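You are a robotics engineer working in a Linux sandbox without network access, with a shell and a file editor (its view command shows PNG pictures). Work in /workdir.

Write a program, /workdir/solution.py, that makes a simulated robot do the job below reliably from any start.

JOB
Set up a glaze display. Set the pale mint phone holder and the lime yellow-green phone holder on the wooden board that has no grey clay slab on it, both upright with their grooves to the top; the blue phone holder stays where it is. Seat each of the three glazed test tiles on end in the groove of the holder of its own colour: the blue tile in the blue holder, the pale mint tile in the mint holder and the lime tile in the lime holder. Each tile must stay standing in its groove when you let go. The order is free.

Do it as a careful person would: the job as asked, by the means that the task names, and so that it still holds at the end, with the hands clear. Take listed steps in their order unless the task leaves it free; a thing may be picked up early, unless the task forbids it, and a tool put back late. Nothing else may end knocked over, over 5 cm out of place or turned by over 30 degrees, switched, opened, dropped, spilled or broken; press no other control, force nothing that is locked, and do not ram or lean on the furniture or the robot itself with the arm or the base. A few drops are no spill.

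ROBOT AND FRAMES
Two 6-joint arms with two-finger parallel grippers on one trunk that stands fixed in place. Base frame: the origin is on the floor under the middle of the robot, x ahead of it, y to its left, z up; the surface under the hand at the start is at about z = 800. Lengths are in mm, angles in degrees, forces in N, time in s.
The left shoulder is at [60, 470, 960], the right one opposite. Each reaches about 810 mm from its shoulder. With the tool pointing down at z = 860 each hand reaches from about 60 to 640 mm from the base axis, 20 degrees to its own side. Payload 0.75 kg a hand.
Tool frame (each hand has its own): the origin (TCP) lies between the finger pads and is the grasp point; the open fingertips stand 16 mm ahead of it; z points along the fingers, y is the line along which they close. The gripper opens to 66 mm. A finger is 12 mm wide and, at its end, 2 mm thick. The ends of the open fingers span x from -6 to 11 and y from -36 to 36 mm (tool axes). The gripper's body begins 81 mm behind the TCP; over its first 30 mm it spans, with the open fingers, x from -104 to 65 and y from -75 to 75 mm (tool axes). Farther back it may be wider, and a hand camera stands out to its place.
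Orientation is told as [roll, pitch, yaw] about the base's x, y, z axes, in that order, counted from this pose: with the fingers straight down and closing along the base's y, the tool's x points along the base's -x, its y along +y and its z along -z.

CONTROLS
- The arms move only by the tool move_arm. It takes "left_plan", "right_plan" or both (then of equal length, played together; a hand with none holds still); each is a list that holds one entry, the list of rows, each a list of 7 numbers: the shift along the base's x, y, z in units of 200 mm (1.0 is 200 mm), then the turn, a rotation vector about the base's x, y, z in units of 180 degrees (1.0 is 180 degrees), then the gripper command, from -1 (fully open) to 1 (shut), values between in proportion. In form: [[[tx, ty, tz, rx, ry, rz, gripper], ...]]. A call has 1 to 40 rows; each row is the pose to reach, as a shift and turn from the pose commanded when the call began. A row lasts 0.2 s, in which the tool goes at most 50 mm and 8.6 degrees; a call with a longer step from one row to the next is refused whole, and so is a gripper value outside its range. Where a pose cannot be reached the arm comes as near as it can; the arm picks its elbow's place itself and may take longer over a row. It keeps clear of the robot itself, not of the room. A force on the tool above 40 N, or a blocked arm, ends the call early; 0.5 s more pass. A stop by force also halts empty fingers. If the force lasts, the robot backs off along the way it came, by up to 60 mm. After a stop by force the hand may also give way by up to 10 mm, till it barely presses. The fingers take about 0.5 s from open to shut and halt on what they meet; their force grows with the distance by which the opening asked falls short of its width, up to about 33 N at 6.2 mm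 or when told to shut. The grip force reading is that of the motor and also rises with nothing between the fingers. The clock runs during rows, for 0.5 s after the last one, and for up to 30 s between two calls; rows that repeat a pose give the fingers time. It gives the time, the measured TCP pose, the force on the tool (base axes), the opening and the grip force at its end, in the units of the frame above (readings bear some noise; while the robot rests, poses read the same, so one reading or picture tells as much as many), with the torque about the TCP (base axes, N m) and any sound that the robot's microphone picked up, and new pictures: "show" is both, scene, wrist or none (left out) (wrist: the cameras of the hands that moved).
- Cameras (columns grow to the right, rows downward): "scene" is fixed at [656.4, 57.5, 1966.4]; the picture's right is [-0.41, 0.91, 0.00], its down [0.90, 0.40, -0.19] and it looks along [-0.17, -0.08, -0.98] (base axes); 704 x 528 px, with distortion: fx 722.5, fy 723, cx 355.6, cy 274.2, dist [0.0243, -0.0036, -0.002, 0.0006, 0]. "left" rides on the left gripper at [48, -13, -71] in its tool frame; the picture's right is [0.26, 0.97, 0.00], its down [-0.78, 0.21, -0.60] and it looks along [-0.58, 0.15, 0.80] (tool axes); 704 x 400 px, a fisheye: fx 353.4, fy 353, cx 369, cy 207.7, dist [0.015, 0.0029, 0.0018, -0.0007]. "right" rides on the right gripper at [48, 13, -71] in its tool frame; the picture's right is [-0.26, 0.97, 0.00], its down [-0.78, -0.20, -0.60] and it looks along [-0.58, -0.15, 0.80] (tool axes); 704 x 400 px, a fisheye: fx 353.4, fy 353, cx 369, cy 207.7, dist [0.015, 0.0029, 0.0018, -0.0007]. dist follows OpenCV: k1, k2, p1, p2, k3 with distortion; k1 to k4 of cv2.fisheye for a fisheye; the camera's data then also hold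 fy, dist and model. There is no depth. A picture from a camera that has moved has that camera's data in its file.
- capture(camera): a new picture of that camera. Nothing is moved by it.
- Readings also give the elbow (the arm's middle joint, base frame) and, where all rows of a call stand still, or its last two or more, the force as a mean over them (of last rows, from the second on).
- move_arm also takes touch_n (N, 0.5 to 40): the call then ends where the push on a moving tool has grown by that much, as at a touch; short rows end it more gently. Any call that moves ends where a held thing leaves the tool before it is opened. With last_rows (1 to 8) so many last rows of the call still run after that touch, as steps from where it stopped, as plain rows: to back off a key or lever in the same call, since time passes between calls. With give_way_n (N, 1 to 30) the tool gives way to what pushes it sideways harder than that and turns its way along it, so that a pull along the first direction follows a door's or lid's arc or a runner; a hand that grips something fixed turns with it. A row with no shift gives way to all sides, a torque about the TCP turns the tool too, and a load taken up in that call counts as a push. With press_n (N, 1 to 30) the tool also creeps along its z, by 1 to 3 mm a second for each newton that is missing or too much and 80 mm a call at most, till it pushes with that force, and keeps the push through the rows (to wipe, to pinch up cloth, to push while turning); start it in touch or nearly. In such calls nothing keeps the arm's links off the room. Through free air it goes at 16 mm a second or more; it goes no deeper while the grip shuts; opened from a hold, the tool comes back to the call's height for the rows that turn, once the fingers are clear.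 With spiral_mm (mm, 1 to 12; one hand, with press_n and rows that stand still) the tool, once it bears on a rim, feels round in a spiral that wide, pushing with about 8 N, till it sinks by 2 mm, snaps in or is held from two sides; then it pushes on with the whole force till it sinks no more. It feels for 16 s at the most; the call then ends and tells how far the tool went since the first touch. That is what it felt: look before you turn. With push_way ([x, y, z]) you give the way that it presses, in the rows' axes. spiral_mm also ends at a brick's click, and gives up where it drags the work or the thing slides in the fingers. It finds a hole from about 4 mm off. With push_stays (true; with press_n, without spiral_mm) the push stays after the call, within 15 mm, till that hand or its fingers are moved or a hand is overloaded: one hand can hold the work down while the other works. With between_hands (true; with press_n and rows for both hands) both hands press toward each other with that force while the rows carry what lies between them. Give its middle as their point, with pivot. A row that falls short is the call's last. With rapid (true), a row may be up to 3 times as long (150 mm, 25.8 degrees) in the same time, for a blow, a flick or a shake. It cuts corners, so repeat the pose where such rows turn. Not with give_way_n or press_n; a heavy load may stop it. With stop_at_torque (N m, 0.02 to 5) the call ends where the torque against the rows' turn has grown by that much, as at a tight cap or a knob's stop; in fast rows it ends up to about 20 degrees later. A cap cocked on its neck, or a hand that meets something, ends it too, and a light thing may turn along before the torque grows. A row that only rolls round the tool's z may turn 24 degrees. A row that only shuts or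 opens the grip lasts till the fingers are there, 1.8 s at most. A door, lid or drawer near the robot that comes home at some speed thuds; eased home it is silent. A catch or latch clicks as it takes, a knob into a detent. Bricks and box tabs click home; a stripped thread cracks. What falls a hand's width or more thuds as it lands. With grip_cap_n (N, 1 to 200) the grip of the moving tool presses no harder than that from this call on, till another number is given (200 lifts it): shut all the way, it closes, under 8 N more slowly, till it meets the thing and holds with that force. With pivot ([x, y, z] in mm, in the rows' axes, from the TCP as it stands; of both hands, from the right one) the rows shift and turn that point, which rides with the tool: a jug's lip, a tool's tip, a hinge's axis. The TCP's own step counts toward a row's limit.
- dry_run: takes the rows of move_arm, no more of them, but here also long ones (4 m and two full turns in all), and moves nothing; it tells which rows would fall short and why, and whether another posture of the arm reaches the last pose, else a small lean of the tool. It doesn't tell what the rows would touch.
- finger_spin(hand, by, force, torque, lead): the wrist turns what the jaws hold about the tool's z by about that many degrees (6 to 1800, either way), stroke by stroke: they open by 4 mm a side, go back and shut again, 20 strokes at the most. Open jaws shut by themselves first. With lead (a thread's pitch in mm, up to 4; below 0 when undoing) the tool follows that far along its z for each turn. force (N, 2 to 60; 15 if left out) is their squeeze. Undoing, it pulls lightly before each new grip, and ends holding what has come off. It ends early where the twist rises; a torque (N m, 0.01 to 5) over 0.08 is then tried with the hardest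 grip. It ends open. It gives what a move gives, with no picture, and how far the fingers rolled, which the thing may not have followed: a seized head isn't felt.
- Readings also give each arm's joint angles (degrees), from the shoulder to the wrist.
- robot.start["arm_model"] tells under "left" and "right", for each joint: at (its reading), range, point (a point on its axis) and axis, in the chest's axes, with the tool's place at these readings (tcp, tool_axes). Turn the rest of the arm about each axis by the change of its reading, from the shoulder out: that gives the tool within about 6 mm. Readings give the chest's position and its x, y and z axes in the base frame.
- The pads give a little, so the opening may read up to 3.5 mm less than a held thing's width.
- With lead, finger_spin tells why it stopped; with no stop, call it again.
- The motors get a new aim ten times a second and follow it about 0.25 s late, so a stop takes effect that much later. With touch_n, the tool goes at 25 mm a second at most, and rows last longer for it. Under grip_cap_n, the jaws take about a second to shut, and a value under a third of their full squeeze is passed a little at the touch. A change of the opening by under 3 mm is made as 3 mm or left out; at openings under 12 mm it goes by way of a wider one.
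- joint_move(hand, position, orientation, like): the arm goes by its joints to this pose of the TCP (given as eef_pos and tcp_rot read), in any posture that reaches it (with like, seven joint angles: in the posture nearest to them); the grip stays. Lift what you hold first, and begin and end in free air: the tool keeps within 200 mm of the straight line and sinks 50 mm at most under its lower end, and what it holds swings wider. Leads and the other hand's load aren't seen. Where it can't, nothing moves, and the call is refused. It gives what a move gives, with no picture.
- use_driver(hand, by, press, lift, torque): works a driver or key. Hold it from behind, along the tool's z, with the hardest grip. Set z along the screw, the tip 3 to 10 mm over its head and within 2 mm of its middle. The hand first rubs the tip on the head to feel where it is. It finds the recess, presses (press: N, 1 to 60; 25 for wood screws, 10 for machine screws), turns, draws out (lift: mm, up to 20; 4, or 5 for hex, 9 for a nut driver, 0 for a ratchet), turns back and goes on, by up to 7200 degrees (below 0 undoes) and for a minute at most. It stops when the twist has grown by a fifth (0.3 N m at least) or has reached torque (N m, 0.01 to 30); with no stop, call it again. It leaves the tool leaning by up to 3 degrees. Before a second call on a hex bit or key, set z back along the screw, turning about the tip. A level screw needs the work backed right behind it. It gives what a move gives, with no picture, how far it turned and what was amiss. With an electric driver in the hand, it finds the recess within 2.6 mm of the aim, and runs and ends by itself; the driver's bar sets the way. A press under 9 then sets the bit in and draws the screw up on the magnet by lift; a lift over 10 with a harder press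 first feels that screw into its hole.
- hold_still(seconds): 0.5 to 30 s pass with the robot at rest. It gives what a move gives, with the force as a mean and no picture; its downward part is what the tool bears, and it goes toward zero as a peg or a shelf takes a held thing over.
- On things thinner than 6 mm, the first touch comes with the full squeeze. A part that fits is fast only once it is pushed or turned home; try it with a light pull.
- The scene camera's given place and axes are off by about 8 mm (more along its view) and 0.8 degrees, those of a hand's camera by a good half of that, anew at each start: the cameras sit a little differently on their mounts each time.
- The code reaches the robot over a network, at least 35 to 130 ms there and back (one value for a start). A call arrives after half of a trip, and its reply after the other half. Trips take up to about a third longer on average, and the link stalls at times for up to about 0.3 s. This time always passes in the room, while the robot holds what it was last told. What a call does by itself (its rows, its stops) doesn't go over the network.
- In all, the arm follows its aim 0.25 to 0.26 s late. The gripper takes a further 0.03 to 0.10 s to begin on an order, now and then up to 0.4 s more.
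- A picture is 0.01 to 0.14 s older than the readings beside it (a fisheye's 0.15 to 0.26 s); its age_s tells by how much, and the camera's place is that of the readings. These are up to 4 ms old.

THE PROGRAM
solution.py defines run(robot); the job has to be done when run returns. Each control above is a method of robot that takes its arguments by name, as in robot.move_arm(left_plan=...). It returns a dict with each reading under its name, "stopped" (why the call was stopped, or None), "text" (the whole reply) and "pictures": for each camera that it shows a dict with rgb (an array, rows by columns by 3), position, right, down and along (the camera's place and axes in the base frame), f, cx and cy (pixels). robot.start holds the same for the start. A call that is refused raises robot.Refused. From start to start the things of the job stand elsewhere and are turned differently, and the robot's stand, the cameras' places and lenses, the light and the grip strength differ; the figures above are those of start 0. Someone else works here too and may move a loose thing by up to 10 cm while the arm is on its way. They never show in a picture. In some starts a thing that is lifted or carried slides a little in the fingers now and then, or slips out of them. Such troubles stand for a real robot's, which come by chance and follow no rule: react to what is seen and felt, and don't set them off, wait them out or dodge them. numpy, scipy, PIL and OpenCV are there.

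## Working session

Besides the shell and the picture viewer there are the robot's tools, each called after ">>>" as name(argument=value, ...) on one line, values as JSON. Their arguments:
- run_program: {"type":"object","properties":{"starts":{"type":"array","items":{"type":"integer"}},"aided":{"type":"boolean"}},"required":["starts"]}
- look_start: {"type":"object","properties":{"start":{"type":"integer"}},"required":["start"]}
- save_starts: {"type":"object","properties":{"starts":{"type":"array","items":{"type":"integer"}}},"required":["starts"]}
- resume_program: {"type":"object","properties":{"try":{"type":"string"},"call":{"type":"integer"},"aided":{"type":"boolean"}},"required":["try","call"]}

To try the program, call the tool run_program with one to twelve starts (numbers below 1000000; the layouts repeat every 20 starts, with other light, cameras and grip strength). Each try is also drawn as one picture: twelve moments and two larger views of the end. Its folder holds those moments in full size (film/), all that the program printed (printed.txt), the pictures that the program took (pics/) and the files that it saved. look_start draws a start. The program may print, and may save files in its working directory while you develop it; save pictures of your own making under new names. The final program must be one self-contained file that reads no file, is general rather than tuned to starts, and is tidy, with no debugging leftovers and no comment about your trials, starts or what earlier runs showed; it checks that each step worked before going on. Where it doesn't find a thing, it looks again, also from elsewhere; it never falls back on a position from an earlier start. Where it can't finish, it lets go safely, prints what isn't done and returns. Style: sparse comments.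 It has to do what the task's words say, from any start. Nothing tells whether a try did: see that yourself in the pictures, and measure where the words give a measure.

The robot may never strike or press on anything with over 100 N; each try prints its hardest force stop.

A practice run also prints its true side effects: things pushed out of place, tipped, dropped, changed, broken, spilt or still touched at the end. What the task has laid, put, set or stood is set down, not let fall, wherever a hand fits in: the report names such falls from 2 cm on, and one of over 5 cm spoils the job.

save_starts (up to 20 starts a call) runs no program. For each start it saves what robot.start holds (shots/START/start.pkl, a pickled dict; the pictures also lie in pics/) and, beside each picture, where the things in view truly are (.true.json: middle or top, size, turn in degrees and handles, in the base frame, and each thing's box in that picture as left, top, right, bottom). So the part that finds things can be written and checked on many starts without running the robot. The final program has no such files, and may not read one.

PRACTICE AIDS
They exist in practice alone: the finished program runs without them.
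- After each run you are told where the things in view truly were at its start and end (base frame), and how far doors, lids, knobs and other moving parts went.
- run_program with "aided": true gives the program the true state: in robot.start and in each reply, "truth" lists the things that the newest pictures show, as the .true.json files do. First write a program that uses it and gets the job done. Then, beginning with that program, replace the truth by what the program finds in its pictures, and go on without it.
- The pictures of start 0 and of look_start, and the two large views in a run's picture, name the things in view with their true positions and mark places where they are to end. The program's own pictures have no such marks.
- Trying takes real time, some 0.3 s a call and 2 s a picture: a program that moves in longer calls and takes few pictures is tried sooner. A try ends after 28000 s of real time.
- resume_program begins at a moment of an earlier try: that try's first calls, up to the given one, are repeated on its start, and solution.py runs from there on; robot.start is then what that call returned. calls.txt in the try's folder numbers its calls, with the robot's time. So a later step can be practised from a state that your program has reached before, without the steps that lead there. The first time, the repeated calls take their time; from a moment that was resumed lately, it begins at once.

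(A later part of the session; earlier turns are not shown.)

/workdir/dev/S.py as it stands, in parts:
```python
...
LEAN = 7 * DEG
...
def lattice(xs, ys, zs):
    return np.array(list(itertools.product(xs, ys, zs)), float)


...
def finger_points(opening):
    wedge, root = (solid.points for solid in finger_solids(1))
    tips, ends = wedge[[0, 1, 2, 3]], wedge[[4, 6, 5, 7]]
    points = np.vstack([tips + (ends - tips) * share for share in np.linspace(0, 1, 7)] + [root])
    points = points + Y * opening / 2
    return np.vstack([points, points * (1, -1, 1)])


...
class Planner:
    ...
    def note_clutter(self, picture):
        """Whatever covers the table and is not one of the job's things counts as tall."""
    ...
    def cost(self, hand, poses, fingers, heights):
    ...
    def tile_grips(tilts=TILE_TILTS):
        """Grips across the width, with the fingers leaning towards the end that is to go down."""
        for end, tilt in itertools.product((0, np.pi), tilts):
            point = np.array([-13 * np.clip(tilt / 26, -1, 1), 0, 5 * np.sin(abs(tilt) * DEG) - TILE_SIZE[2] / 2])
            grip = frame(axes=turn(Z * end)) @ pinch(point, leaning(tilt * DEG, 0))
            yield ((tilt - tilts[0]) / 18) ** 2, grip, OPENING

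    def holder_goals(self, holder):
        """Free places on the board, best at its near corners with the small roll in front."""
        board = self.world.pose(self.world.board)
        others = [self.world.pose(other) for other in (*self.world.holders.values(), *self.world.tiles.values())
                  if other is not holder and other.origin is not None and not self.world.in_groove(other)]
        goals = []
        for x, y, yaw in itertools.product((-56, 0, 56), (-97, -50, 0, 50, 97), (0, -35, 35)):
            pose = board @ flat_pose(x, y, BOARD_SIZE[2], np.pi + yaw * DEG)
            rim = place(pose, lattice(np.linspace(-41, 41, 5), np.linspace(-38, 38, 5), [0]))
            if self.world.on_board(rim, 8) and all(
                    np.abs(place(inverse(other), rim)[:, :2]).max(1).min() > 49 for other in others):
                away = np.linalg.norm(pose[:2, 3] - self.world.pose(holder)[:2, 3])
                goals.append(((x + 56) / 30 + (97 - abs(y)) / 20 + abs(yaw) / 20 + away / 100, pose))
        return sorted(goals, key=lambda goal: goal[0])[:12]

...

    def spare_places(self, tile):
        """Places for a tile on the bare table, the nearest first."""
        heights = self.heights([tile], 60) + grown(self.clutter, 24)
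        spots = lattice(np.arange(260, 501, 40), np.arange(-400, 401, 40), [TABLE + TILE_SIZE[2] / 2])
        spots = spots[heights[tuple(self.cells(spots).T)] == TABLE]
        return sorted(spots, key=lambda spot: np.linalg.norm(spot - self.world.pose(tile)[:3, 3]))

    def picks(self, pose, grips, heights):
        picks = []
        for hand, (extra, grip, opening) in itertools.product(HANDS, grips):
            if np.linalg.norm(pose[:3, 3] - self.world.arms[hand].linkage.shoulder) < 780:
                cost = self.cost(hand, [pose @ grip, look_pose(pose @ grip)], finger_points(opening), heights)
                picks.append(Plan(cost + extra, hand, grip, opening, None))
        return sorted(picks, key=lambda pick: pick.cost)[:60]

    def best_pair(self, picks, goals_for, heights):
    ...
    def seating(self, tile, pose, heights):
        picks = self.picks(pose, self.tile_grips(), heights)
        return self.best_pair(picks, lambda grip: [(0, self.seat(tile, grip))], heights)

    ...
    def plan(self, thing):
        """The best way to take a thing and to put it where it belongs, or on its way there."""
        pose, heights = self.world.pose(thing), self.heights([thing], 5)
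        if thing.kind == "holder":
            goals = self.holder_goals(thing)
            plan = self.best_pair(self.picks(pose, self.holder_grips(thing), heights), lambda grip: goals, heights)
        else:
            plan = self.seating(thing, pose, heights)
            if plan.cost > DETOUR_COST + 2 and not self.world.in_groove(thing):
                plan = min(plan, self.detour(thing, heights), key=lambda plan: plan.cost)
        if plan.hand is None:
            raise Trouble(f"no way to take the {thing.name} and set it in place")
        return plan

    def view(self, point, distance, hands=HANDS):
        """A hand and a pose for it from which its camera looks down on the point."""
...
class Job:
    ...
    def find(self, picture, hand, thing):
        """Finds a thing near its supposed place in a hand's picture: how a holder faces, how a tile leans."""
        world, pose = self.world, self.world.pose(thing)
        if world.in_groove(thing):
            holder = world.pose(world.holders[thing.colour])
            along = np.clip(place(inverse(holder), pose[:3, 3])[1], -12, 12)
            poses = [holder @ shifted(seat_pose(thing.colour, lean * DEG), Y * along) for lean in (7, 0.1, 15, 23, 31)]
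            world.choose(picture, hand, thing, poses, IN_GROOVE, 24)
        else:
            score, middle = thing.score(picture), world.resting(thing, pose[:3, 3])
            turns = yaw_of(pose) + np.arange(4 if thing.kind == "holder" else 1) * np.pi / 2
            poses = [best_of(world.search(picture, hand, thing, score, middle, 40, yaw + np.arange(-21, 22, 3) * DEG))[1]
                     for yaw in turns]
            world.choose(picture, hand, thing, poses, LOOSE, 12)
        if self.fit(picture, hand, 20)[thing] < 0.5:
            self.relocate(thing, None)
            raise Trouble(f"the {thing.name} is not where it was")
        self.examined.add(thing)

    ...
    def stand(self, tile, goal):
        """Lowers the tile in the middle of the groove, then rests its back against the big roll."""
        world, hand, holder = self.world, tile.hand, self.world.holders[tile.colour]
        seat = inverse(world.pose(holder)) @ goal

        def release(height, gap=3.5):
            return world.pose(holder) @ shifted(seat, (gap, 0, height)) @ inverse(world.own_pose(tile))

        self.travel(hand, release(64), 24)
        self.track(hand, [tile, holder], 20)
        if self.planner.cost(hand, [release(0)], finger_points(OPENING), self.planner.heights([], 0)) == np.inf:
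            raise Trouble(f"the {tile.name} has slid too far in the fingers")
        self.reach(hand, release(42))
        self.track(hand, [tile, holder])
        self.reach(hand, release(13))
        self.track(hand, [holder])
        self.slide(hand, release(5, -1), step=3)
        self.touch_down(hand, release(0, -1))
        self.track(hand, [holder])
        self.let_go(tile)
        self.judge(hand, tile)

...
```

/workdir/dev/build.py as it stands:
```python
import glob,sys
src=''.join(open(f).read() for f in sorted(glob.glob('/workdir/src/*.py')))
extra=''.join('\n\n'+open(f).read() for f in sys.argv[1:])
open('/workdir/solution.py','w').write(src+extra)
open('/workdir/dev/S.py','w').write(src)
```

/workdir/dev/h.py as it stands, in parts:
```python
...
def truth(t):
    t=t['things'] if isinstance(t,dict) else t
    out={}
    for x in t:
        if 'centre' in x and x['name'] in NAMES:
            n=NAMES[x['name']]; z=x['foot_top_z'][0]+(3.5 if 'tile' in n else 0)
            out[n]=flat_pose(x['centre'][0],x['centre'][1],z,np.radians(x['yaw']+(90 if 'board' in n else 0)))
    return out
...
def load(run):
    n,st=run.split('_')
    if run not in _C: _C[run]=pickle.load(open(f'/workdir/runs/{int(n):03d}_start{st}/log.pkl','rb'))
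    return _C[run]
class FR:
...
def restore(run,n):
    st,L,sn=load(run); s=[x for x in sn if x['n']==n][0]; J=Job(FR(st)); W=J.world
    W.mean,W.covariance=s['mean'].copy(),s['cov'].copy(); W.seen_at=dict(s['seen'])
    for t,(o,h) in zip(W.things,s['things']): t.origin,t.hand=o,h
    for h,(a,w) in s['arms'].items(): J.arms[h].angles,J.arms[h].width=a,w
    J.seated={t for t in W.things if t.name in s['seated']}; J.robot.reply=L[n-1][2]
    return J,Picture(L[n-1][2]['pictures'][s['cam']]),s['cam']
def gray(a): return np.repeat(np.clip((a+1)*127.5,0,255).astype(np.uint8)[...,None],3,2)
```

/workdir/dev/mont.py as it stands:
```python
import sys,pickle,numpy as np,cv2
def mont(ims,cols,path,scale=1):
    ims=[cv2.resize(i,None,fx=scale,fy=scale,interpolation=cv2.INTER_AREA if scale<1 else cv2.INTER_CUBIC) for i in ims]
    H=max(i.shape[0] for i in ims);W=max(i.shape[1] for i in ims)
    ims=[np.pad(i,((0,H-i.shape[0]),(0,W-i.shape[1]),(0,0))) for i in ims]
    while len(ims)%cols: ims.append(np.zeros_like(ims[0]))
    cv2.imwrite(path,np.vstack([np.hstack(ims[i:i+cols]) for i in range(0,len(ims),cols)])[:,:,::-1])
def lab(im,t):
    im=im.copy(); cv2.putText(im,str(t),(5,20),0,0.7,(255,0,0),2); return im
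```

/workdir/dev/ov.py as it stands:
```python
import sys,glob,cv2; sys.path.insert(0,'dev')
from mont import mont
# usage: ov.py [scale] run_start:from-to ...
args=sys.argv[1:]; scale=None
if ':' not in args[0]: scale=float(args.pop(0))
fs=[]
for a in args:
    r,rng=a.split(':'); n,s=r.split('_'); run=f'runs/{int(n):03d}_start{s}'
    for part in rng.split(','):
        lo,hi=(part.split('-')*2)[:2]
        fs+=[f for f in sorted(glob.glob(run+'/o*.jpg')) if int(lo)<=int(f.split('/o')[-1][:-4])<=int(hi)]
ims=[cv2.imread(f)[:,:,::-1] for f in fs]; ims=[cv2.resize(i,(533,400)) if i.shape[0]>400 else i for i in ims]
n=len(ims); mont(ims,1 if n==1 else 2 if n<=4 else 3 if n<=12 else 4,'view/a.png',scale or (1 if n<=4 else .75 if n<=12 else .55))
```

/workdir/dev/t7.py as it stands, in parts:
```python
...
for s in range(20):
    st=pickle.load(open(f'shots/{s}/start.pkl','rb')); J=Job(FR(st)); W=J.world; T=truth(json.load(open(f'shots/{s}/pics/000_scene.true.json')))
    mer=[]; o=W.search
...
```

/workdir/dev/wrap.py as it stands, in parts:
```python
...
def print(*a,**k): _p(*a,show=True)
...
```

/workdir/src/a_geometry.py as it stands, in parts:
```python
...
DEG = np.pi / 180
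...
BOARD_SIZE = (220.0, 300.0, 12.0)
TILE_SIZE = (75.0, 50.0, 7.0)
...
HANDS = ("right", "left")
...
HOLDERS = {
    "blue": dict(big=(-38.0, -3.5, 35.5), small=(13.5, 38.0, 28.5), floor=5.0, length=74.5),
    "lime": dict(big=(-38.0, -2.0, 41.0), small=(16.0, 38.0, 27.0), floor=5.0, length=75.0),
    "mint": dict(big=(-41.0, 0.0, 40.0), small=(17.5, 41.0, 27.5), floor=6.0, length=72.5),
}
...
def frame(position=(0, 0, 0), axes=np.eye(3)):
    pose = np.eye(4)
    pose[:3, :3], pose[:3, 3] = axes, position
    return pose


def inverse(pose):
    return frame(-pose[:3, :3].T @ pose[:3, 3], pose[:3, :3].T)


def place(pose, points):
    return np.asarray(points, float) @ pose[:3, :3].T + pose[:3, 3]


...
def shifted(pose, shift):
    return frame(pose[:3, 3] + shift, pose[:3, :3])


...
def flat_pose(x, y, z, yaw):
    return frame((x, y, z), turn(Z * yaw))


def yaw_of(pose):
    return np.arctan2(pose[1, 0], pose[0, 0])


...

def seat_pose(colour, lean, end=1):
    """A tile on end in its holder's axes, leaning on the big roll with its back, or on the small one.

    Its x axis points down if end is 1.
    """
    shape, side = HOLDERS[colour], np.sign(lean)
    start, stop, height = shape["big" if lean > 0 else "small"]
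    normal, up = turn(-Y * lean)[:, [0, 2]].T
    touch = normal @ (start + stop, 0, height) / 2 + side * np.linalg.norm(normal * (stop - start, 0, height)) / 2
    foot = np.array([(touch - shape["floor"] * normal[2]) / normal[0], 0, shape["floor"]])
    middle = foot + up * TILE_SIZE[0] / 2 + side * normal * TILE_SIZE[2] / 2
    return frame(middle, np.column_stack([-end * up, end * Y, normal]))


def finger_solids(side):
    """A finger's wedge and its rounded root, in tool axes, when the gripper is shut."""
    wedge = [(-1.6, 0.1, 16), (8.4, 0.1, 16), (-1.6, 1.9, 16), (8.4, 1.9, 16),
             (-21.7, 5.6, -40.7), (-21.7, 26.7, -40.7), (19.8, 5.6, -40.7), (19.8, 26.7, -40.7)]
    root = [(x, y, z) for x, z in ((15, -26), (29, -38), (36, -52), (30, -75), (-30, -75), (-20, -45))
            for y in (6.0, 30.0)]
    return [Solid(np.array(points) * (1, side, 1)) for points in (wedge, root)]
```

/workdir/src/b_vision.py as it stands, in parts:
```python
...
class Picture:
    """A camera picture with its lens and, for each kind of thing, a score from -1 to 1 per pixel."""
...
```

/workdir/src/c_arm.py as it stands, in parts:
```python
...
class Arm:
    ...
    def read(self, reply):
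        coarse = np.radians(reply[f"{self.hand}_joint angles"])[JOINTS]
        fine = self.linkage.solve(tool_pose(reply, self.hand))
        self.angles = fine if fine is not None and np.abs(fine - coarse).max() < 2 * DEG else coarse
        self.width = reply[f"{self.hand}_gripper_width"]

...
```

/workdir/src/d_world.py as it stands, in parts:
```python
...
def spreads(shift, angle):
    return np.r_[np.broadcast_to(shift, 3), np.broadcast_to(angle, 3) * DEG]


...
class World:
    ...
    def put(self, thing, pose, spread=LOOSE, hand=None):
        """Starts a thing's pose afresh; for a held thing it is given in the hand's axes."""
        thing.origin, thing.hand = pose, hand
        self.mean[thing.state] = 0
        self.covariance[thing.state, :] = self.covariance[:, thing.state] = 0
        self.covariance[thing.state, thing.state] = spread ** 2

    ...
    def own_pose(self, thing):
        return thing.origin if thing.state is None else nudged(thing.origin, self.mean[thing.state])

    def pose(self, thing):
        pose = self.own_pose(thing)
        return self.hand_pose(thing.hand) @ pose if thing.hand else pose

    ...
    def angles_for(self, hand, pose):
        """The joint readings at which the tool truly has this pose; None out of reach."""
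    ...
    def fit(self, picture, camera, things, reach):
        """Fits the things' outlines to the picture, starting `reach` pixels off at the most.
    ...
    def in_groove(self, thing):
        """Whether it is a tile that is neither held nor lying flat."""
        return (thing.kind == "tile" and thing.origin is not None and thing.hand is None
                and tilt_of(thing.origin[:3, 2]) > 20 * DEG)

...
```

```bash
cd /workdir && cat > dev/t8.py <<'E'
from h import *
for s in range(20):
    st=pickle.load(open(f'shots/{s}/start.pkl','rb')); J=Job(FR(st)); W=J.world; T=truth(json.load(open(f'shots/{s}/pics/000_scene.true.json')))
    for t in W.things: W.put(t,T[t.name],spreads((1,1,.1),(.1,.1,1)))
    pic=Picture(st['pictures']['scene']); J.fit(pic,'scene',25); J.planner.note_clutter(pic); J.planner.clutter[:int(580/2.5)]=0
    out=[]; t0=time.time()
    for h in HANDS:
        try:
            _,p=J.planner.view(W.pose(W.board)[:3,3]-X*15,205,[h]); out.append('v%.0f'%(W.angles_for(h,p)[2]/DEG))
        except Trouble: out.append('NOVIEW')
    for t in [W.holders['mint'],W.holders['lime'],*W.tiles.values()]:
        for k in range(3):
            try:
                p=J.planner.plan(t); g=W.pose(t)@p.grip
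                e=[W.angles_for(p.hand,x)[2]/DEG for x in (g,p.goal@p.grip)]
                out.append(f"{p.hand[0]} {p.cost:.1f} t{np.degrees(np.arccos(-g[2,2])):.0f}{'L' if g[2,0]<0 else 'H'} e{e[0]:.0f}/{e[1]:.0f}"+(f" {np.round(p.goal[:2,3]-W.pose(W.board)[:2,3])} {yaw_of(p.goal)/DEG:.0f}" if t.kind=='holder' else '')); W.put(t,p.goal)
                if t.kind=='holder' or W.in_groove(t): break
                out[-1]+=' DETOUR'
            except Trouble as e: out.append('NONE'); break
    print(s,round(time.time()-t0,1),' | '.join(out).replace('.]',']').replace('. ',' '))
E
python dev/t8.py
```

```text
0 0.5 v72 | v69 | l 4.3 t29H e60/65 [-56  97] -180 | r 2.3 t14L e84/81 [-56 -97] -180 | r 0.9 t42L e110/69 | r 3.0 t18L e122/115 | l 0.6 t42L e109/83
1 0.6 v56 | v57 | l 5.3 t15L e47/75 [-56  97] 180 | r 2.9 t14L e94/71 [-56 -97] 180 | r 1.3 t34L e100/64 | r 1.4 t34L e150/99 | l 0.6 t42L e117/96
2 0.7 v56 | v56 | l 2.7 t28H e87/83 [-56  97] 180 | r 3.9 t8H e88/68 [-56 -97] 180 | r 1.3 t34L e112/63 | r 1.2 t34L e121/99 | l 1.0 t42L e132/96
3 0.6 v56 | v56 | l 2.8 t8H e66/68 [-56  97] 180 | r 3.4 t8H e62/68 [-56 -97] 180 | r 1.8 t34L e71/64 | r 0.9 t42L e137/95 | l 1.8 t42L e146/96
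4 0.5 v57 | v58 | l 7.4 t27L e64/53 [-56  97] 180 | r 5.4 t28H e82/83 [-56 -97] 180 | r 4.8 t26L e99/49 | r 3.8 t18L e144/97 | l 1.3 t42L e128/87
5 2.6 v58 | v60 | l 5.4 t14L e75/82 [-56  97] 180 | r 7.5 t23L e65/54 [-56 -97] 180 | NONE | r 0.8 t34L e121/78 | l 0.7 t42L e106/98
6 0.6 v56 | v56 | l 3.4 t8L e65/68 [-56  97] 180 | r 3.1 t14H e74/73 [-56 -97] 180 | r 1.2 t34L e118/64 | r 0.9 t34L e143/99 | l 0.6 t34L e124/99
7 0.6 v57 | v58 | l 2.8 t16H e60/66 [-56  97] 180 | r 3.4 t29H e86/76 [-56 -97] 180 | r 4.3 t26L e91/49 | r 0.6 t42L e120/86 | l 0.6 t42L e119/87
8 0.6 v73 | v70 | l 2.9 t28H e97/73 [-56  97] 180 | r 3.1 t40H e105/97 [-56 -97] 180 | r 1.3 t34L e118/74 | r 0.7 t34L e133/110 | l 0.7 t34L e121/87
9 2.4 v56 | v56 | NONE | r 3.8 t14H e105/73 [-56 -97] 180 | r 3.8 t26L e67/68 | r 3.1 t26L e111/102 | NONE
10 0.5 v73 | v69 | l 6.1 t20L e42/73 [-56  97] 180 | r 2.7 t14L e91/81 [-56 -97] 180 | r 0.9 t34L e98/74 | r 1.3 t42L e145/106 | l 1.1 t42L e137/83
11 2.7 v56 | v56 | l 7.6 t16L e44/51 [-56  97] 180 | r 3.5 t16H e95/80 [-56 -97] 180 | r 5.1 t12L e130/121 DETOUR | r 1.3 t34L e115/64 | r 0.7 t34L e140/99 | l 1.6 t34L e151/99
12 2.5 v60 | v57 | NONE | r 3.1 t16H e83/77 [-56 -97] 180 | r 4.3 t26L e117/61 | r 0.7 t42L e118/98 | NONE
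13 0.7 v56 | v56 | l 5.4 t20L e65/59 [-56  97] -180 | r 2.9 t14H e87/73 [-56 -97] -180 | r 1.5 t34L e77/63 | r 1.0 t34L e103/99 | l 0.6 t34L e121/99
14 0.5 v73 | v70 | l 9.2 t27L e55/48 [-56  97] 180 | r 2.6 t0H e78/70 [-56 -97] 180 | r 0.9 t34L e115/75 | r 3.2 t18L e129/114 | l 0.9 t42L e138/83
15 0.8 v55 | v56 | l 2.4 t14H e99/73 [-56  97] 180 | r 2.6 t14H e82/73 [-56 -97] 180 | r 1.7 t34L e70/64 | r 2.0 t42L e140/95 | l 0.9 t34L e97/99
16 0.6 v56 | v57 | l 3.0 t8L e61/69 [-56  97] 180 | r 3.1 t14H e77/73 [-56 -97] 180 | r 1.5 t34L e69/63 | r 0.6 t34L e130/99 | l 0.7 t42L e132/96
17 3.0 v70 | v73 | l 3.1 t0L e68/72 [-56  97] 180 | r 4.2 t14H e75/59 [-56 -97] 180 | r 5.1 t26L e54/55 | r 2.3 t34L e90/86 | l 0.9 t42L e136/106
18 0.6 v56 | v56 | l 5.5 t20H e64/58 [-56  97] 180 | r 3.0 t14H e96/73 [-56 -97] 180 | r 2.0 t34L e109/64 | r 0.6 t34L e112/99 | l 0.6 t42L e122/96
19 0.5 v58 | v58 | l 3.1 t28H e91/69 [-56  97] -180 | r 4.6 t15L e58/61 [-56 -97] -180 | r 4.6 t26L e85/48 | r 1.9 t42L e131/87 | l 0.7 t42L e111/87
```

```bash
cd /workdir && cat > dev/e.py <<'E'
def sub(f,a,b):
    f='/workdir/src/'+[x for x in __import__('os').listdir('/workdir/src') if x[0]==f][0]
    s=open(f).read(); assert s.count(a)==1,(f,s.count(a),a); open(f,'w').write(s.replace(a,b))
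def cut(f,a,b,new):
    f='/workdir/src/'+[x for x in __import__('os').listdir('/workdir/src') if x[0]==f][0]
    s=open(f).read(); i=s.index(a); j=s.index(b,i); open(f,'w').write(s[:i]+new+s[j:])
E
cd dev && python - <<'E'
from e import *
cut('a','def seat_pose','def finger_solids','''def seat_pose(colour, side, lean, end=1):
    """A tile in its holder's axes, its back leaning on the big roll (side 1) or the small one (-1).

    Its x axis points down if end is 1.
    """
    shape = HOLDERS[colour]
    start, stop, height = shape["big" if side > 0 else "small"]
    normal, up = np.array([[side * np.cos(lean), 0, np.sin(lean)], [-side * np.sin(lean), 0, np.cos(lean)]])
    touch = (normal @ (start + stop, 0, height) + np.linalg.norm(normal * (stop - start, 0, height))) / 2
    foot = np.array([(touch - shape["floor"] * normal[2]) / normal[0], 0, shape["floor"]])
    middle = foot + (up * TILE_SIZE[0] + normal * TILE_SIZE[2]) / 2
    return frame(middle, np.column_stack([-end * up, side * end * Y, normal]))


''')
cut('e','    def holder_goals','    def spare_places','''    def holder_goals(self, holder, heights):
        """Free places on the board, best at its near corners and turned so that a tile is easy to seat."""
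        world = self.world
        board = world.pose(world.board)
        others = [world.pose(other) for other in (*world.holders.values(), *world.tiles.values())
                  if other is not holder and other.origin is not None and not world.in_groove(other)]
        goals = []
        for x, y, yaw in itertools.product((-56, 0, 56), (-97, -50, 0, 50, 97), range(0, 360, 90)):
            pose = board @ flat_pose(x, y, BOARD_SIZE[2], yaw * DEG)
            rim = place(pose, lattice(np.linspace(-41, 41, 5), np.linspace(-38, 38, 5), [0]))
            if all(np.abs(place(inverse(other), rim)[:, :2]).max(1).min() > 49 for other in others):
                _, grip, opening = next(self.tile_grips())
                seating = min(extra + self.cost(hand, [seat @ grip], finger_points(opening), heights)
                              for extra, seat in self.seats(holder.colour, pose, grip) for hand in HANDS)
                away = np.linalg.norm(pose[:2, 3] - world.pose(holder)[:2, 3])
                goals.append(((x + 56) / 30 + (97 - abs(y)) / 20 + (yaw % 180) / 90 + away / 100 + seating, pose))
        return sorted(goals, key=lambda goal: goal[0])[:14]

    @staticmethod
    def seats(colour, holder_pose, grip):
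        """The tile's poses in its groove, with the end down that the fingers lean to; the big roll is best."""
        return [(1 - side, holder_pose @ seat_pose(colour, side, LEAN, np.sign(grip[0, 2]))) for side in (1, -1)]

''')
sub('e','''        picks = self.picks(pose, self.tile_grips(), heights)
        return self.best_pair(picks, lambda grip: [(0, self.seat(tile, grip))], heights)''','''        seats = functools.partial(self.seats, tile.colour, self.world.pose(self.world.holders[tile.colour]))
        return self.best_pair(self.picks(pose, self.tile_grips(), heights), seats, heights)''')
sub('e','goals = self.holder_goals(thing)','goals = self.holder_goals(thing, heights)')
sub('f','''            along = np.clip(place(inverse(holder), pose[:3, 3])[1], -12, 12)
            poses = [holder @ shifted(seat_pose(thing.colour, lean * DEG), Y * along) for lean in (7, 0.1, 15, 23, 31)]
''','''            pose = inverse(holder) @ pose
            poses = [holder @ shifted(seat_pose(thing.colour, np.sign(pose[0, 2]), lean), Y * pose[1, 3])
                     for lean in np.array([7, 0, 15, 23, 31, 39, 46]) * DEG]
''')
sub('f','''            return world.pose(holder) @ shifted(seat, (gap, 0, height)) @ inverse(world.own_pose(tile))''','''            above = shifted(seat, (gap * np.sign(seat[0, 2]), 0, height))
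            return world.pose(holder) @ above @ inverse(world.own_pose(tile))''')
sub('f','then rests its back against the big roll','then rests its back against a roll')
E
cd .. && python dev/build.py dev/wrap.py && python dev/t8.py
```

```text
0 0.5 v72 | v69 | l 4.4 t29H e60/65 [-56  97] -180 | r 2.4 t14L e84/81 [-56 -97] -180 | r 0.9 t42L e110/69 | r 3.0 t18L e122/115 | l 0.6 t42L e109/83
1 0.6 v56 | v57 | l 4.2 t28H e72/84 [-56  97] 90 | r 3.0 t14L e94/71 [-56 -97] 180 | r 1.3 t34L e100/64 | r 1.4 t34L e150/99 | l 0.5 t42L e117/95
2 0.7 v56 | v56 | l 2.8 t28H e87/83 [-56  97] 180 | r 4.0 t8H e88/68 [-56 -97] 180 | r 1.3 t34L e112/63 | r 1.2 t34L e121/99 | l 1.0 t42L e132/96
3 0.6 v56 | v56 | l 2.9 t8H e66/68 [-56  97] 180 | r 3.5 t8H e62/68 [-56 -97] 180 | r 1.8 t34L e71/64 | r 0.9 t42L e137/95 | l 1.8 t42L e146/96
4 0.5 v57 | v58 | l 4.1 t28H e65/74 [-56  97] 90 | r 5.5 t28H e82/83 [-56 -97] 180 | r 4.8 t26L e99/49 | r 3.8 t18L e144/97 | l 1.3 t42L e128/81
5 3.0 v58 | v60 | l 5.6 t14L e75/82 [-56  97] 180 | r 5.5 t28H e86/58 [-56 -97] -90 | l 5.4 t26L e98/61 | r 0.8 t34L e121/77 | l 0.7 t42L e106/98
6 0.7 v56 | v56 | l 3.5 t8L e65/68 [-56  97] 180 | r 3.2 t14H e74/73 [-56 -97] 180 | r 1.2 t34L e118/64 | r 0.9 t34L e143/99 | l 0.6 t34L e124/99
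7 0.6 v57 | v58 | l 2.9 t16H e60/66 [-56  97] 180 | r 3.5 t29H e86/76 [-56 -97] 180 | r 4.3 t26L e91/49 | r 0.6 t42L e120/86 | l 0.6 t42L e119/87
8 0.7 v73 | v70 | l 3.0 t28H e97/73 [-56  97] 180 | r 3.2 t40H e105/97 [-56 -97] 180 | r 1.3 t34L e118/74 | r 0.7 t34L e133/110 | l 0.7 t34L e121/87
9 0.6 v56 | v56 | l 4.4 t28H e70/84 [-56  97] 90 | r 3.9 t14H e105/73 [-56 -97] 180 | r 3.8 t26L e67/68 | r 3.1 t26L e111/102 | l 0.6 t34L e113/98
10 0.5 v73 | v69 | l 6.2 t20L e42/73 [-56  97] 180 | r 2.9 t14L e91/81 [-56 -97] 180 | r 0.9 t34L e98/74 | r 1.3 t42L e145/106 | l 1.1 t42L e137/83
11 3.0 v56 | v56 | l 4.8 t29H e79/77 [-56  97] 90 | r 3.6 t16H e95/80 [-56 -97] 180 | r 5.1 t12L e130/121 DETOUR | r 1.3 t34L e115/64 | r 0.7 t34L e140/99 | l 1.5 t34L e151/98
12 0.6 v60 | v57 | l 5.5 t16H e58/66 [-56  97] -0 | r 3.3 t16H e83/77 [-56 -97] 180 | r 4.3 t26L e117/61 | r 0.7 t42L e118/98 | l 4.4 t26L e117/79
13 0.7 v56 | v56 | l 4.3 t14L e65/72 [-56  97] 90 | r 3.0 t14H e87/73 [-56 -97] -180 | r 1.5 t34L e77/63 | r 1.0 t34L e103/99 | l 0.6 t34L e121/98
14 0.6 v73 | v70 | l 4.2 t28H e87/70 [-56  97] 90 | r 2.7 t0H e78/70 [-56 -97] 180 | r 0.9 t34L e115/75 | r 3.2 t18L e129/114 | l 0.9 t42L e138/86
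15 0.8 v55 | v56 | l 2.5 t14H e99/73 [-56  97] 180 | r 2.7 t14H e82/73 [-56 -97] 180 | r 1.7 t34L e70/64 | r 2.0 t42L e140/95 | l 0.9 t34L e97/99
16 0.7 v56 | v57 | l 3.1 t8L e61/69 [-56  97] 180 | r 3.2 t14H e77/73 [-56 -97] 180 | r 1.5 t34L e69/63 | r 0.6 t34L e130/99 | l 0.7 t42L e132/96
17 3.3 v70 | v73 | l 3.2 t0L e68/72 [-56  97] 180 | r 4.3 t14H e75/59 [-56 -97] 180 | r 5.1 t26L e54/55 | r 2.3 t34L e90/86 | l 0.9 t42L e136/106
18 0.7 v56 | v56 | l 5.0 t28H e56/84 [-56  97] 90 | r 3.0 t14H e96/73 [-56 -97] 180 | r 2.0 t34L e109/64 | r 0.6 t34L e112/99 | l 0.6 t42L e122/95
19 0.6 v58 | v58 | l 3.2 t28H e91/69 [-56  97] -180 | r 3.8 t28H e78/74 [-56 -97] -90 | r 3.7 t26L e85/48 | r 1.9 t42L e131/81 | l 0.7 t42L e111/87
```

>>> run_program(starts=[2,6,7,11], aided=true)

```text
start 2: the program ran to its end; ended at 1129 s after 437 calls; force stops 0; side effects: none; picture: runs/011_start2/film.png
truly, at the start (base frame, mm): mint phone holder middle [579.0, 225.0, 820.0], turned -84.0 degrees; ware board top [500.0, 0.0, 812.0], turned -90.0 degrees; lime green phone holder middle [526.0, -364.0, 820.0], turned -146.0 degrees; blue test tile middle [298.0, -98.0, 803.0], turned -179.0 degrees; blue phone holder groove top [500.0, 0.0, 817.0], turned -90.0 degrees; mint test tile middle [299.0, 122.0, 803.0], turned 94.0 degrees; mint phone holder groove top [580.0, 217.0, 806.0], turned -84.0 degrees; lime test tile middle [260.0, -316.0, 803.0], turned -92.0 degrees; lime green phone holder groove top [520.0, -368.0, 805.0], turned -146.0 degrees; needle tool middle [400.0, 784.0, 805.0], turned -90.0 degrees; clay lump middle [587.0, 798.0, 821.0]; clay slab middle [570.0, 530.0, 815.0]; slab board middle [615.0, 530.0, 806.0], turned -90.0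 degrees; blue phone holder middle [500.0, 5.0, 830.0], turned -90.0 degrees; slab guide stick middle [680.0, 522.0, 815.0], turned -90.0 degrees; ware board middle [500.0, 0.0, 806.0], turned -90.0 degrees
truly, at the end (base frame, mm): mint phone holder middle [448.0, 97.0, 832.0], turned 180.0 degrees; ware board top [500.0, 0.0, 812.0], turned -90.0 degrees; lime green phone holder middle [444.0, -93.0, 832.0], turned -180.0 degrees; blue test tile middle [502.0, 16.0, 852.0], turned 90.0 degrees; blue phone holder groove top [501.0, 3.0, 817.0], turned -90.0 degrees; mint test tile middle [453.0, 94.0, 852.0], turned 0.0 degrees; mint phone holder groove top [439.0, 97.0, 818.0], turned 180.0 degrees; lime test tile middle [296.0, -272.0, 803.0], turned -90.0 degrees; lime green phone holder groove top [438.0, -93.0, 817.0], turned -180.0 degrees; bisque phone holder middle [550.0, -499.0, 818.0], turned -10.0 degrees; clay slab middle [570.0, 530.0, 815.0]; kiln power switch middle [567.0, -895.0, 961.0], turned to -12.0 degrees (shut -12.0, open 12.0); slab board middle [615.0, 530.0, 806.0], turned -90.0 degrees; phone charging pad middle [630.0, -665.0, 805.0], turned -90.0 degrees; slab guide stick middle [680.0, 522.0, 815.0], turned -90.0 degrees
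truly, parts that move: banding wheel turns from 0 (shut) to 360 (open) degrees: 0 at the start, 0 to 0 on the way, 0 at the end; kiln door latch turns from 0 (shut) to 90 (open) degrees: -0 at the start, -0 to -0 on the way, -0 at the end; kiln power switch turns from -12 (shut) to 12 (open) degrees: -12 at the start, -12 to -12 on the way, -12 at the end
  [98] judge blue tile lean 11 true [28] True
[104] the lime tile is not where it should be
[109] the blue tile is not where it was
[113] the blue tile is not where it was
[117] the blue tile is not where it was
[121] the blue tile is not where it was
[125] the blue tile is not where it was
[129] the blue tile is not where it was
[134] the lime tile is not where it was
== sweep lime tile call 137
[171] the lime tile is not in view
== sweep lime tile call 175
[209] the lime tile is not in view
== sweep lime tile call 213
[247] the lime tile is not in view
== sweep lime tile call 251
[285] the lime tile is not in view
== sweep lime tile call 289
[323] the lime tile is not in view
== sweep lime tile call 327
[361] the lime tile is not in view
== sweep lime tile call 365
[399] the lime tile is not in view
  [433] judge mint tile lean 19 true [31] True
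Not done: the blue tile does not stand in its groove; the lime tile does not stand in its groove
cpu 40 calls 437 final tilts [('blue', 62), ('mint', 59), ('lime', 0)]

start 6: the program ran to its end; ended at 1810 s after 718 calls; force stops 0; side effects: none; picture: runs/011_start6/film.png
truly, at the start (base frame, mm): mint phone holder middle [551.0, 263.0, 820.0], turned 67.0 degrees; ware board top [500.0, 0.0, 812.0], turned -90.0 degrees; lime green phone holder middle [496.0, -328.0, 820.0], turned -77.0 degrees; blue test tile middle [269.0, -123.0, 803.0], turned 121.0 degrees; blue phone holder groove top [500.0, 0.0, 817.0], turned -90.0 degrees; mint test tile middle [377.0, 345.0, 803.0], turned 82.0 degrees; mint phone holder groove top [554.0, 271.0, 806.0], turned 67.0 degrees; lime test tile middle [350.0, -333.0, 803.0], turned 70.0 degrees; lime green phone holder groove top [498.0, -335.0, 805.0], turned -77.0 degrees; needle tool middle [400.0, 784.0, 805.0], turned -90.0 degrees; clay lump middle [587.0, 798.0, 821.0]; blue phone holder middle [500.0, 5.0, 830.0], turned -90.0 degrees; clay slab middle [570.0, 530.0, 815.0]; wooden pottery rib middle [681.0, 879.0, 802.0], turned -15.0 degrees; ware board middle [500.0, 0.0, 806.0], turned -90.0 degrees; slab board middle [615.0, 530.0, 806.0], turned -90.0 degrees
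truly, at the end (base frame, mm): mint phone holder middle [445.0, 101.0, 832.0], turned -180.0 degrees; ware board top [500.0, 0.0, 812.0], turned -90.0 degrees; lime green phone holder middle [446.0, -94.0, 832.0], turned -178.0 degrees; blue test tile middle [499.0, 15.0, 852.0], turned -89.0 degrees; blue phone holder groove top [501.0, 3.0, 817.0], turned -89.0 degrees; mint test tile middle [450.0, 99.0, 852.0], turned 0.0 degrees; mint phone holder groove top [436.0, 101.0, 818.0], turned -180.0 degrees; lime test tile middle [451.0, -94.0, 852.0], turned -178.0 degrees; lime green phone holder groove top [439.0, -95.0, 817.0], turned -178.0 degrees; needle tool middle [400.0, 784.0, 805.0], turned -90.0 degrees; bisque phone holder middle [550.0, -499.0, 818.0], turned -10.0 degrees; clay slab middle [570.0, 530.0, 815.0]; kiln power switch middle [567.0, -895.0, 961.0], turned to -12.0 degrees (shut -12.0, open 12.0); clay lump middle [587.0, 798.0, 821.0]; slab board middle [615.0, 530.0, 806.0], turned -90.0 degrees; phone charging pad middle [630.0, -665.0, 805.0], turned -90.0 degrees
truly, parts that move: banding wheel turns from 0 (shut) to 360 (open) degrees: 0 at the start, 0 to 0 on the way, 0 at the end; phone side button slides from 0 (shut) to 1 (open) mm: -0 at the start, -0 to -0 on the way, -0 at the end; kiln door latch turns from 0 (shut) to 90 (open) degrees: -0 at the start, -0 to -0 on the way, -0 at the end; kiln power switch turns from -12 (shut) to 12 (open) degrees: -12 at the start, -12 to -12 on the way, -12 at the end
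[82] the blue tile has slid too far in the fingers
== put_down blue tile call 82
[115] the blue tile has slid too far in the fingers
== put_down blue tile call 115
  [165] judge blue tile lean 11 true [28] True
  [197] judge lime tile lean 25 true [28] False
[205] the lime tile is not where it was
== sweep lime tile call 209
[238] the lime tile is not in view
== sweep lime tile call 242
[271] the lime tile is not in view
== sweep lime tile call 275
[304] the lime tile is not in view
== sweep lime tile call 308
[337] the lime tile is not in view
== sweep lime tile call 341
[370] the lime tile is not in view
== sweep lime tile call 374
[403] the lime tile is not in view
== sweep lime tile call 407
[436] the lime tile is not in view
  [471] judge mint tile lean 33 true [31] False
[479] the mint tile is not where it was
== sweep mint tile call 483
[512] the mint tile is not in view
== sweep mint tile call 516
[545] the mint tile is not in view
== sweep mint tile call 549
[578] the mint tile is not in view
== sweep mint tile call 582
[611] the mint tile is not in view
== sweep mint tile call 615
[644] the mint tile is not in view
== sweep mint tile call 648
[677] the mint tile is not in view
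== sweep mint tile call 681
[710] the mint tile is not in view
[714] no way to take the blue tile and set it in place
[715] no way to take the blue tile and set it in place
[716] no way to take the blue tile and set it in place
[717] no way to take the blue tile and set it in place
Not done: the lime tile does not stand in its groove; the mint tile does not stand in its groove
cpu 63 calls 718 final tilts [('blue', 62), ('mint', 59), ('lime', 62)]

start 7: the program ran to its end; ended at 963 s after 412 calls; force stops 0; side effects: none; picture: runs/011_start7/film.png
truly, at the start (base frame, mm): mint phone holder middle [567.0, 202.0, 820.0], turned 176.0 degrees; ware board top [550.0, 0.0, 812.0], turned -90.0 degrees; lime green phone holder middle [591.0, -271.0, 820.0], turned 141.0 degrees; blue test tile middle [357.0, -60.0, 803.0], turned 173.0 degrees; blue phone holder groove top [550.0, 0.0, 817.0], turned -90.0 degrees; mint test tile middle [342.0, 153.0, 803.0], turned 77.0 degrees; mint phone holder groove top [559.0, 203.0, 806.0], turned 176.0 degrees; lime test tile middle [410.0, -352.0, 803.0], turned 90.0 degrees; lime green phone holder groove top [586.0, -267.0, 805.0], turned 141.0 degrees; needle tool middle [450.0, 784.0, 805.0], turned -90.0 degrees; clay lump middle [637.0, 798.0, 821.0]; clay slab middle [620.0, 530.0, 815.0]; blue phone holder middle [550.0, 5.0, 830.0], turned -90.0 degrees; ware board middle [550.0, 0.0, 806.0], turned -90.0 degrees; slab board middle [665.0, 530.0, 806.0], turned -90.0 degrees
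truly, at the end (base frame, mm): mint phone holder middle [496.0, 96.0, 832.0], turned 179.0 degrees; ware board top [550.0, 0.0, 812.0], turned -90.0 degrees; lime green phone holder middle [497.0, -95.0, 832.0], turned -178.0 degrees; blue test tile middle [553.0, 16.0, 852.0], turned 91.0 degrees; blue phone holder groove top [551.0, 3.0, 817.0], turned -89.0 degrees; mint test tile middle [502.0, 95.0, 852.0], turned -1.0 degrees; mint phone holder groove top [488.0, 96.0, 818.0], turned 179.0 degrees; lime test tile middle [502.0, -93.0, 852.0], turned -178.0 degrees; lime green phone holder groove top [490.0, -95.0, 817.0], turned -178.0 degrees; clay slab middle [620.0, 530.0, 815.0]; bisque phone holder middle [600.0, -499.0, 818.0], turned -10.0 degrees; kiln power switch middle [617.0, -895.0, 961.0], turned to -12.0 degrees (shut -12.0, open 12.0); slab board middle [665.0, 530.0, 806.0], turned -90.0 degrees; phone charging pad middle [680.0, -665.0, 805.0], turned -90.0 degrees
truly, parts that move: banding wheel turns from 0 (shut) to 360 (open) degrees: 0 at the start, 0 to 0 on the way, 0 at the end; kiln power switch turns from -12 (shut) to 12 (open) degrees: -12 at the start, -12 to -12 on the way, -12 at the end
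  [98] judge blue tile lean 31 true [28] False
[100] no way to take the blue tile and set it in place
[101] no way to take the blue tile and set it in place
[102] no way to take the blue tile and set it in place
[103] no way to take the blue tile and set it in place
[104] no way to take the blue tile and set it in place
[105] no way to take the blue tile and set it in place
  [135] judge lime tile lean 25 true [28] False
[143] the lime tile is not where it was
== sweep lime tile call 147
[176] the lime tile is not in view
== sweep lime tile call 180
[209] the lime tile is not in view
== sweep lime tile call 213
[242] the lime tile is not in view
== sweep lime tile call 246
[275] the lime tile is not in view
== sweep lime tile call 279
[308] the lime tile is not in view
== sweep lime tile call 312
[341] the lime tile is not in view
== sweep lime tile call 345
[374] the lime tile is not in view
  [408] judge mint tile lean 18 true [31] True
Not done: the blue tile does not stand in its groove; the lime tile does not stand in its groove
cpu 40 calls 412 final tilts [('blue', 62), ('mint', 59), ('lime', 62)]

start 11: the program ran to its end; ended at 1512 s after 632 calls; force stops 0; side effects: none; picture: runs/011_start11/film.png
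truly, at the start (base frame, mm): mint phone holder middle [632.0, 260.0, 820.0], turned 32.0 degrees; ware board top [500.0, 0.0, 812.0], turned -90.0 degrees; lime green phone holder middle [526.0, -358.0, 820.0], turned 164.0 degrees; blue test tile middle [280.0, -196.0, 803.0], turned -125.0 degrees; blue phone holder groove top [500.0, 0.0, 817.0], turned -90.0 degrees; mint test tile middle [355.0, 376.0, 803.0], turned -166.0 degrees; mint phone holder groove top [639.0, 264.0, 806.0], turned 32.0 degrees; lime test tile middle [319.0, -316.0, 803.0], turned -89.0 degrees; lime green phone holder groove top [519.0, -356.0, 805.0], turned 164.0 degrees; needle tool middle [400.0, 784.0, 805.0], turned -90.0 degrees; blue phone holder middle [500.0, 5.0, 830.0], turned -90.0 degrees; clay lump middle [587.0, 798.0, 821.0]; ware board middle [500.0, 0.0, 806.0], turned -90.0 degrees; clay slab middle [570.0, 530.0, 815.0]; slab board middle [615.0, 530.0, 806.0], turned -90.0 degrees
truly, at the end (base frame, mm): mint phone holder middle [445.0, 93.0, 832.0], turned 88.0 degrees; ware board top [500.0, 0.0, 812.0], turned -90.0 degrees; lime green phone holder middle [451.0, -96.0, 832.0], turned -176.0 degrees; blue test tile middle [503.0, 15.0, 852.0], turned 91.0 degrees; blue phone holder groove top [501.0, 2.0, 817.0], turned -89.0 degrees; mint test tile middle [445.0, 87.0, 852.0], turned -92.0 degrees; mint phone holder groove top [446.0, 101.0, 818.0], turned 88.0 degrees; lime test tile middle [456.0, -93.0, 852.0], turned 4.0 degrees; lime green phone holder groove top [444.0, -97.0, 817.0], turned -176.0 degrees; needle tool middle [400.0, 784.0, 805.0], turned -90.0 degrees; bisque phone holder middle [550.0, -499.0, 818.0], turned -10.0 degrees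; clay slab middle [570.0, 530.0, 815.0]; kiln power switch middle [567.0, -895.0, 961.0], turned to -12.0 degrees (shut -12.0, open 12.0); phone charging pad middle [630.0, -665.0, 805.0], turned -90.0 degrees; slab board middle [615.0, 530.0, 806.0], turned -90.0 degrees; slab guide stick middle [680.0, 522.0, 815.0], turned -90.0 degrees
truly, parts that move: banding wheel turns from 0 (shut) to 360 (open) degrees: 0 at the start, 0 to 0 on the way, 0 at the end; kiln power switch turns from -12 (shut) to 12 (open) degrees: -12 at the start, -12 to -12 on the way, -12 at the end
== lay blue tile call 78
[106] the blue tile has slid too far in the fingers
== put_down blue tile call 106
[140] the blue tile has slid too far in the fingers
== put_down blue tile call 140
[174] the blue tile has slid too far in the fingers
== put_down blue tile call 174
[208] the blue tile has slid too far in the fingers
== put_down blue tile call 208
[242] the blue tile has slid too far in the fingers
== put_down blue tile call 242
  [292] judge blue tile lean 12 true [28] True
  [323] judge lime tile lean 24 true [28] False
[331] the lime tile is not where it was
== sweep lime tile call 335
[369] the lime tile is not in view
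== sweep lime tile call 373
[407] the lime tile is not in view
== sweep lime tile call 411
[445] the lime tile is not in view
== sweep lime tile call 449
[483] the lime tile is not in view
== sweep lime tile call 487
[521] the lime tile is not in view
== sweep lime tile call 525
[559] the lime tile is not in view
== sweep lime tile call 563
[597] the lime tile is not in view
  [630] judge mint tile lean 14 true [31] True
Not done: the lime tile does not stand in its groove
cpu 62 calls 632 final tilts [('blue', 62), ('mint', 59), ('lime', 62)]
```

```bash
cd /workdir && python dev/ov.py 11_2:98,104,109,134,137,433 11_6:165,197-205,471; grep -B1 -E "judge" runs/011_start{2,6}/log.txt | head -0; grep -E "choose|judge" runs/011_start6/log.txt | tail -12 | cut -c1-120; grep -E "^  \[(9[0-9]|10[0-9]|13[0-7])\] fit|choose" runs/011_start2/log.txt | sed -n 6,32p | cut -c1-120
```

```text
   choose [0.68, 0.68, 0.67, 0.72, 0.7]
   choose [0.73, 0.0, 0.0, 0.0, 0.0]
   choose [0.96, 0.0, 0.96, 0.92, 0.96, 0.96, 0.96]
  [165] judge blue tile lean 11 true [28] True
   choose [0.98]
   choose [0.82, 0.0, 1.0, 1.0, 1.0, 1.0, 1.0]
  [197] judge lime tile lean 25 true [28] False
   choose [0.0, 0.0, 0.0, 0.0, 0.0, 0.0, 0.0]
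   choose [0.99]
   choose [0.87, 0.0, 0.9, 1.0, 1.0, 1.0, 1.0]
  [471] judge mint tile lean 33 true [31] False
   choose [0.0, 0.0, 0.0, 0.0, 0.0, 0.0, 0.0]
   choose [1.0]
  [92] fit right wb:1.00 bh:0.89 lh:0.94 mh:0.70 bt:1.00 mt:0.47 wob [-0.2  1.  -1.  -0.1  0.3  0.1]
   choose [1.0, 1.0, 0.96, 0.96, 0.96, 0.97, 1.0]
  [98] fit right wb:1.00 bh:0.99 lh:1.00 mh:0.77 bt:0.96 mt:0.47 wob [ 0.3  0.7 -0.6 -0.1  0.3  0.2]
  [100] fit scene wb:1.00 bh:1.00 lh:0.83 mh:1.00 lt:1.00 mt:1.00 wob 
   choose [0.99]
  [102] fit right lt:0.99 wob [ 0.   0.  -0.3 -0.3 -0.1  0. ]
  [104] fit right  wob [ 0.   0.  -0.3 -0.3 -0.   0. ]
  [107] fit scene wb:1.00 bh:1.00 lh:0.83 mh:1.00 bt:0.92 mt:1.00 wob 
   choose [0.43]
  [109] fit right bt:0.45 wob [ 0.   0.  -0.1 -0.2 -0.3  0. ]
   choose [0.4]
   choose [0.31]
   choose [0.33]
   choose [0.41]
   choose [0.4]
  [131] fit scene wb:1.00 bh:0.98 lh:0.83 mh:1.00 bt:0.92 mt:1.00 wob 
   choose [0.0]
  [134] fit right wb:0.04 lh:1.00 mh:0.43 mt:0.42 wob [-0.1 -2.4 -2.2  0.1 -0.2  0.1]
  [137] fit scene wb:1.00 bh:0.98 lh:0.83 mh:1.00 bt:0.97 mt:1.00 wob 
   choose [0.99]
   choose [0.0, 0.0, 1.0, 1.0, 1.0, 1.0, 0.89]
```

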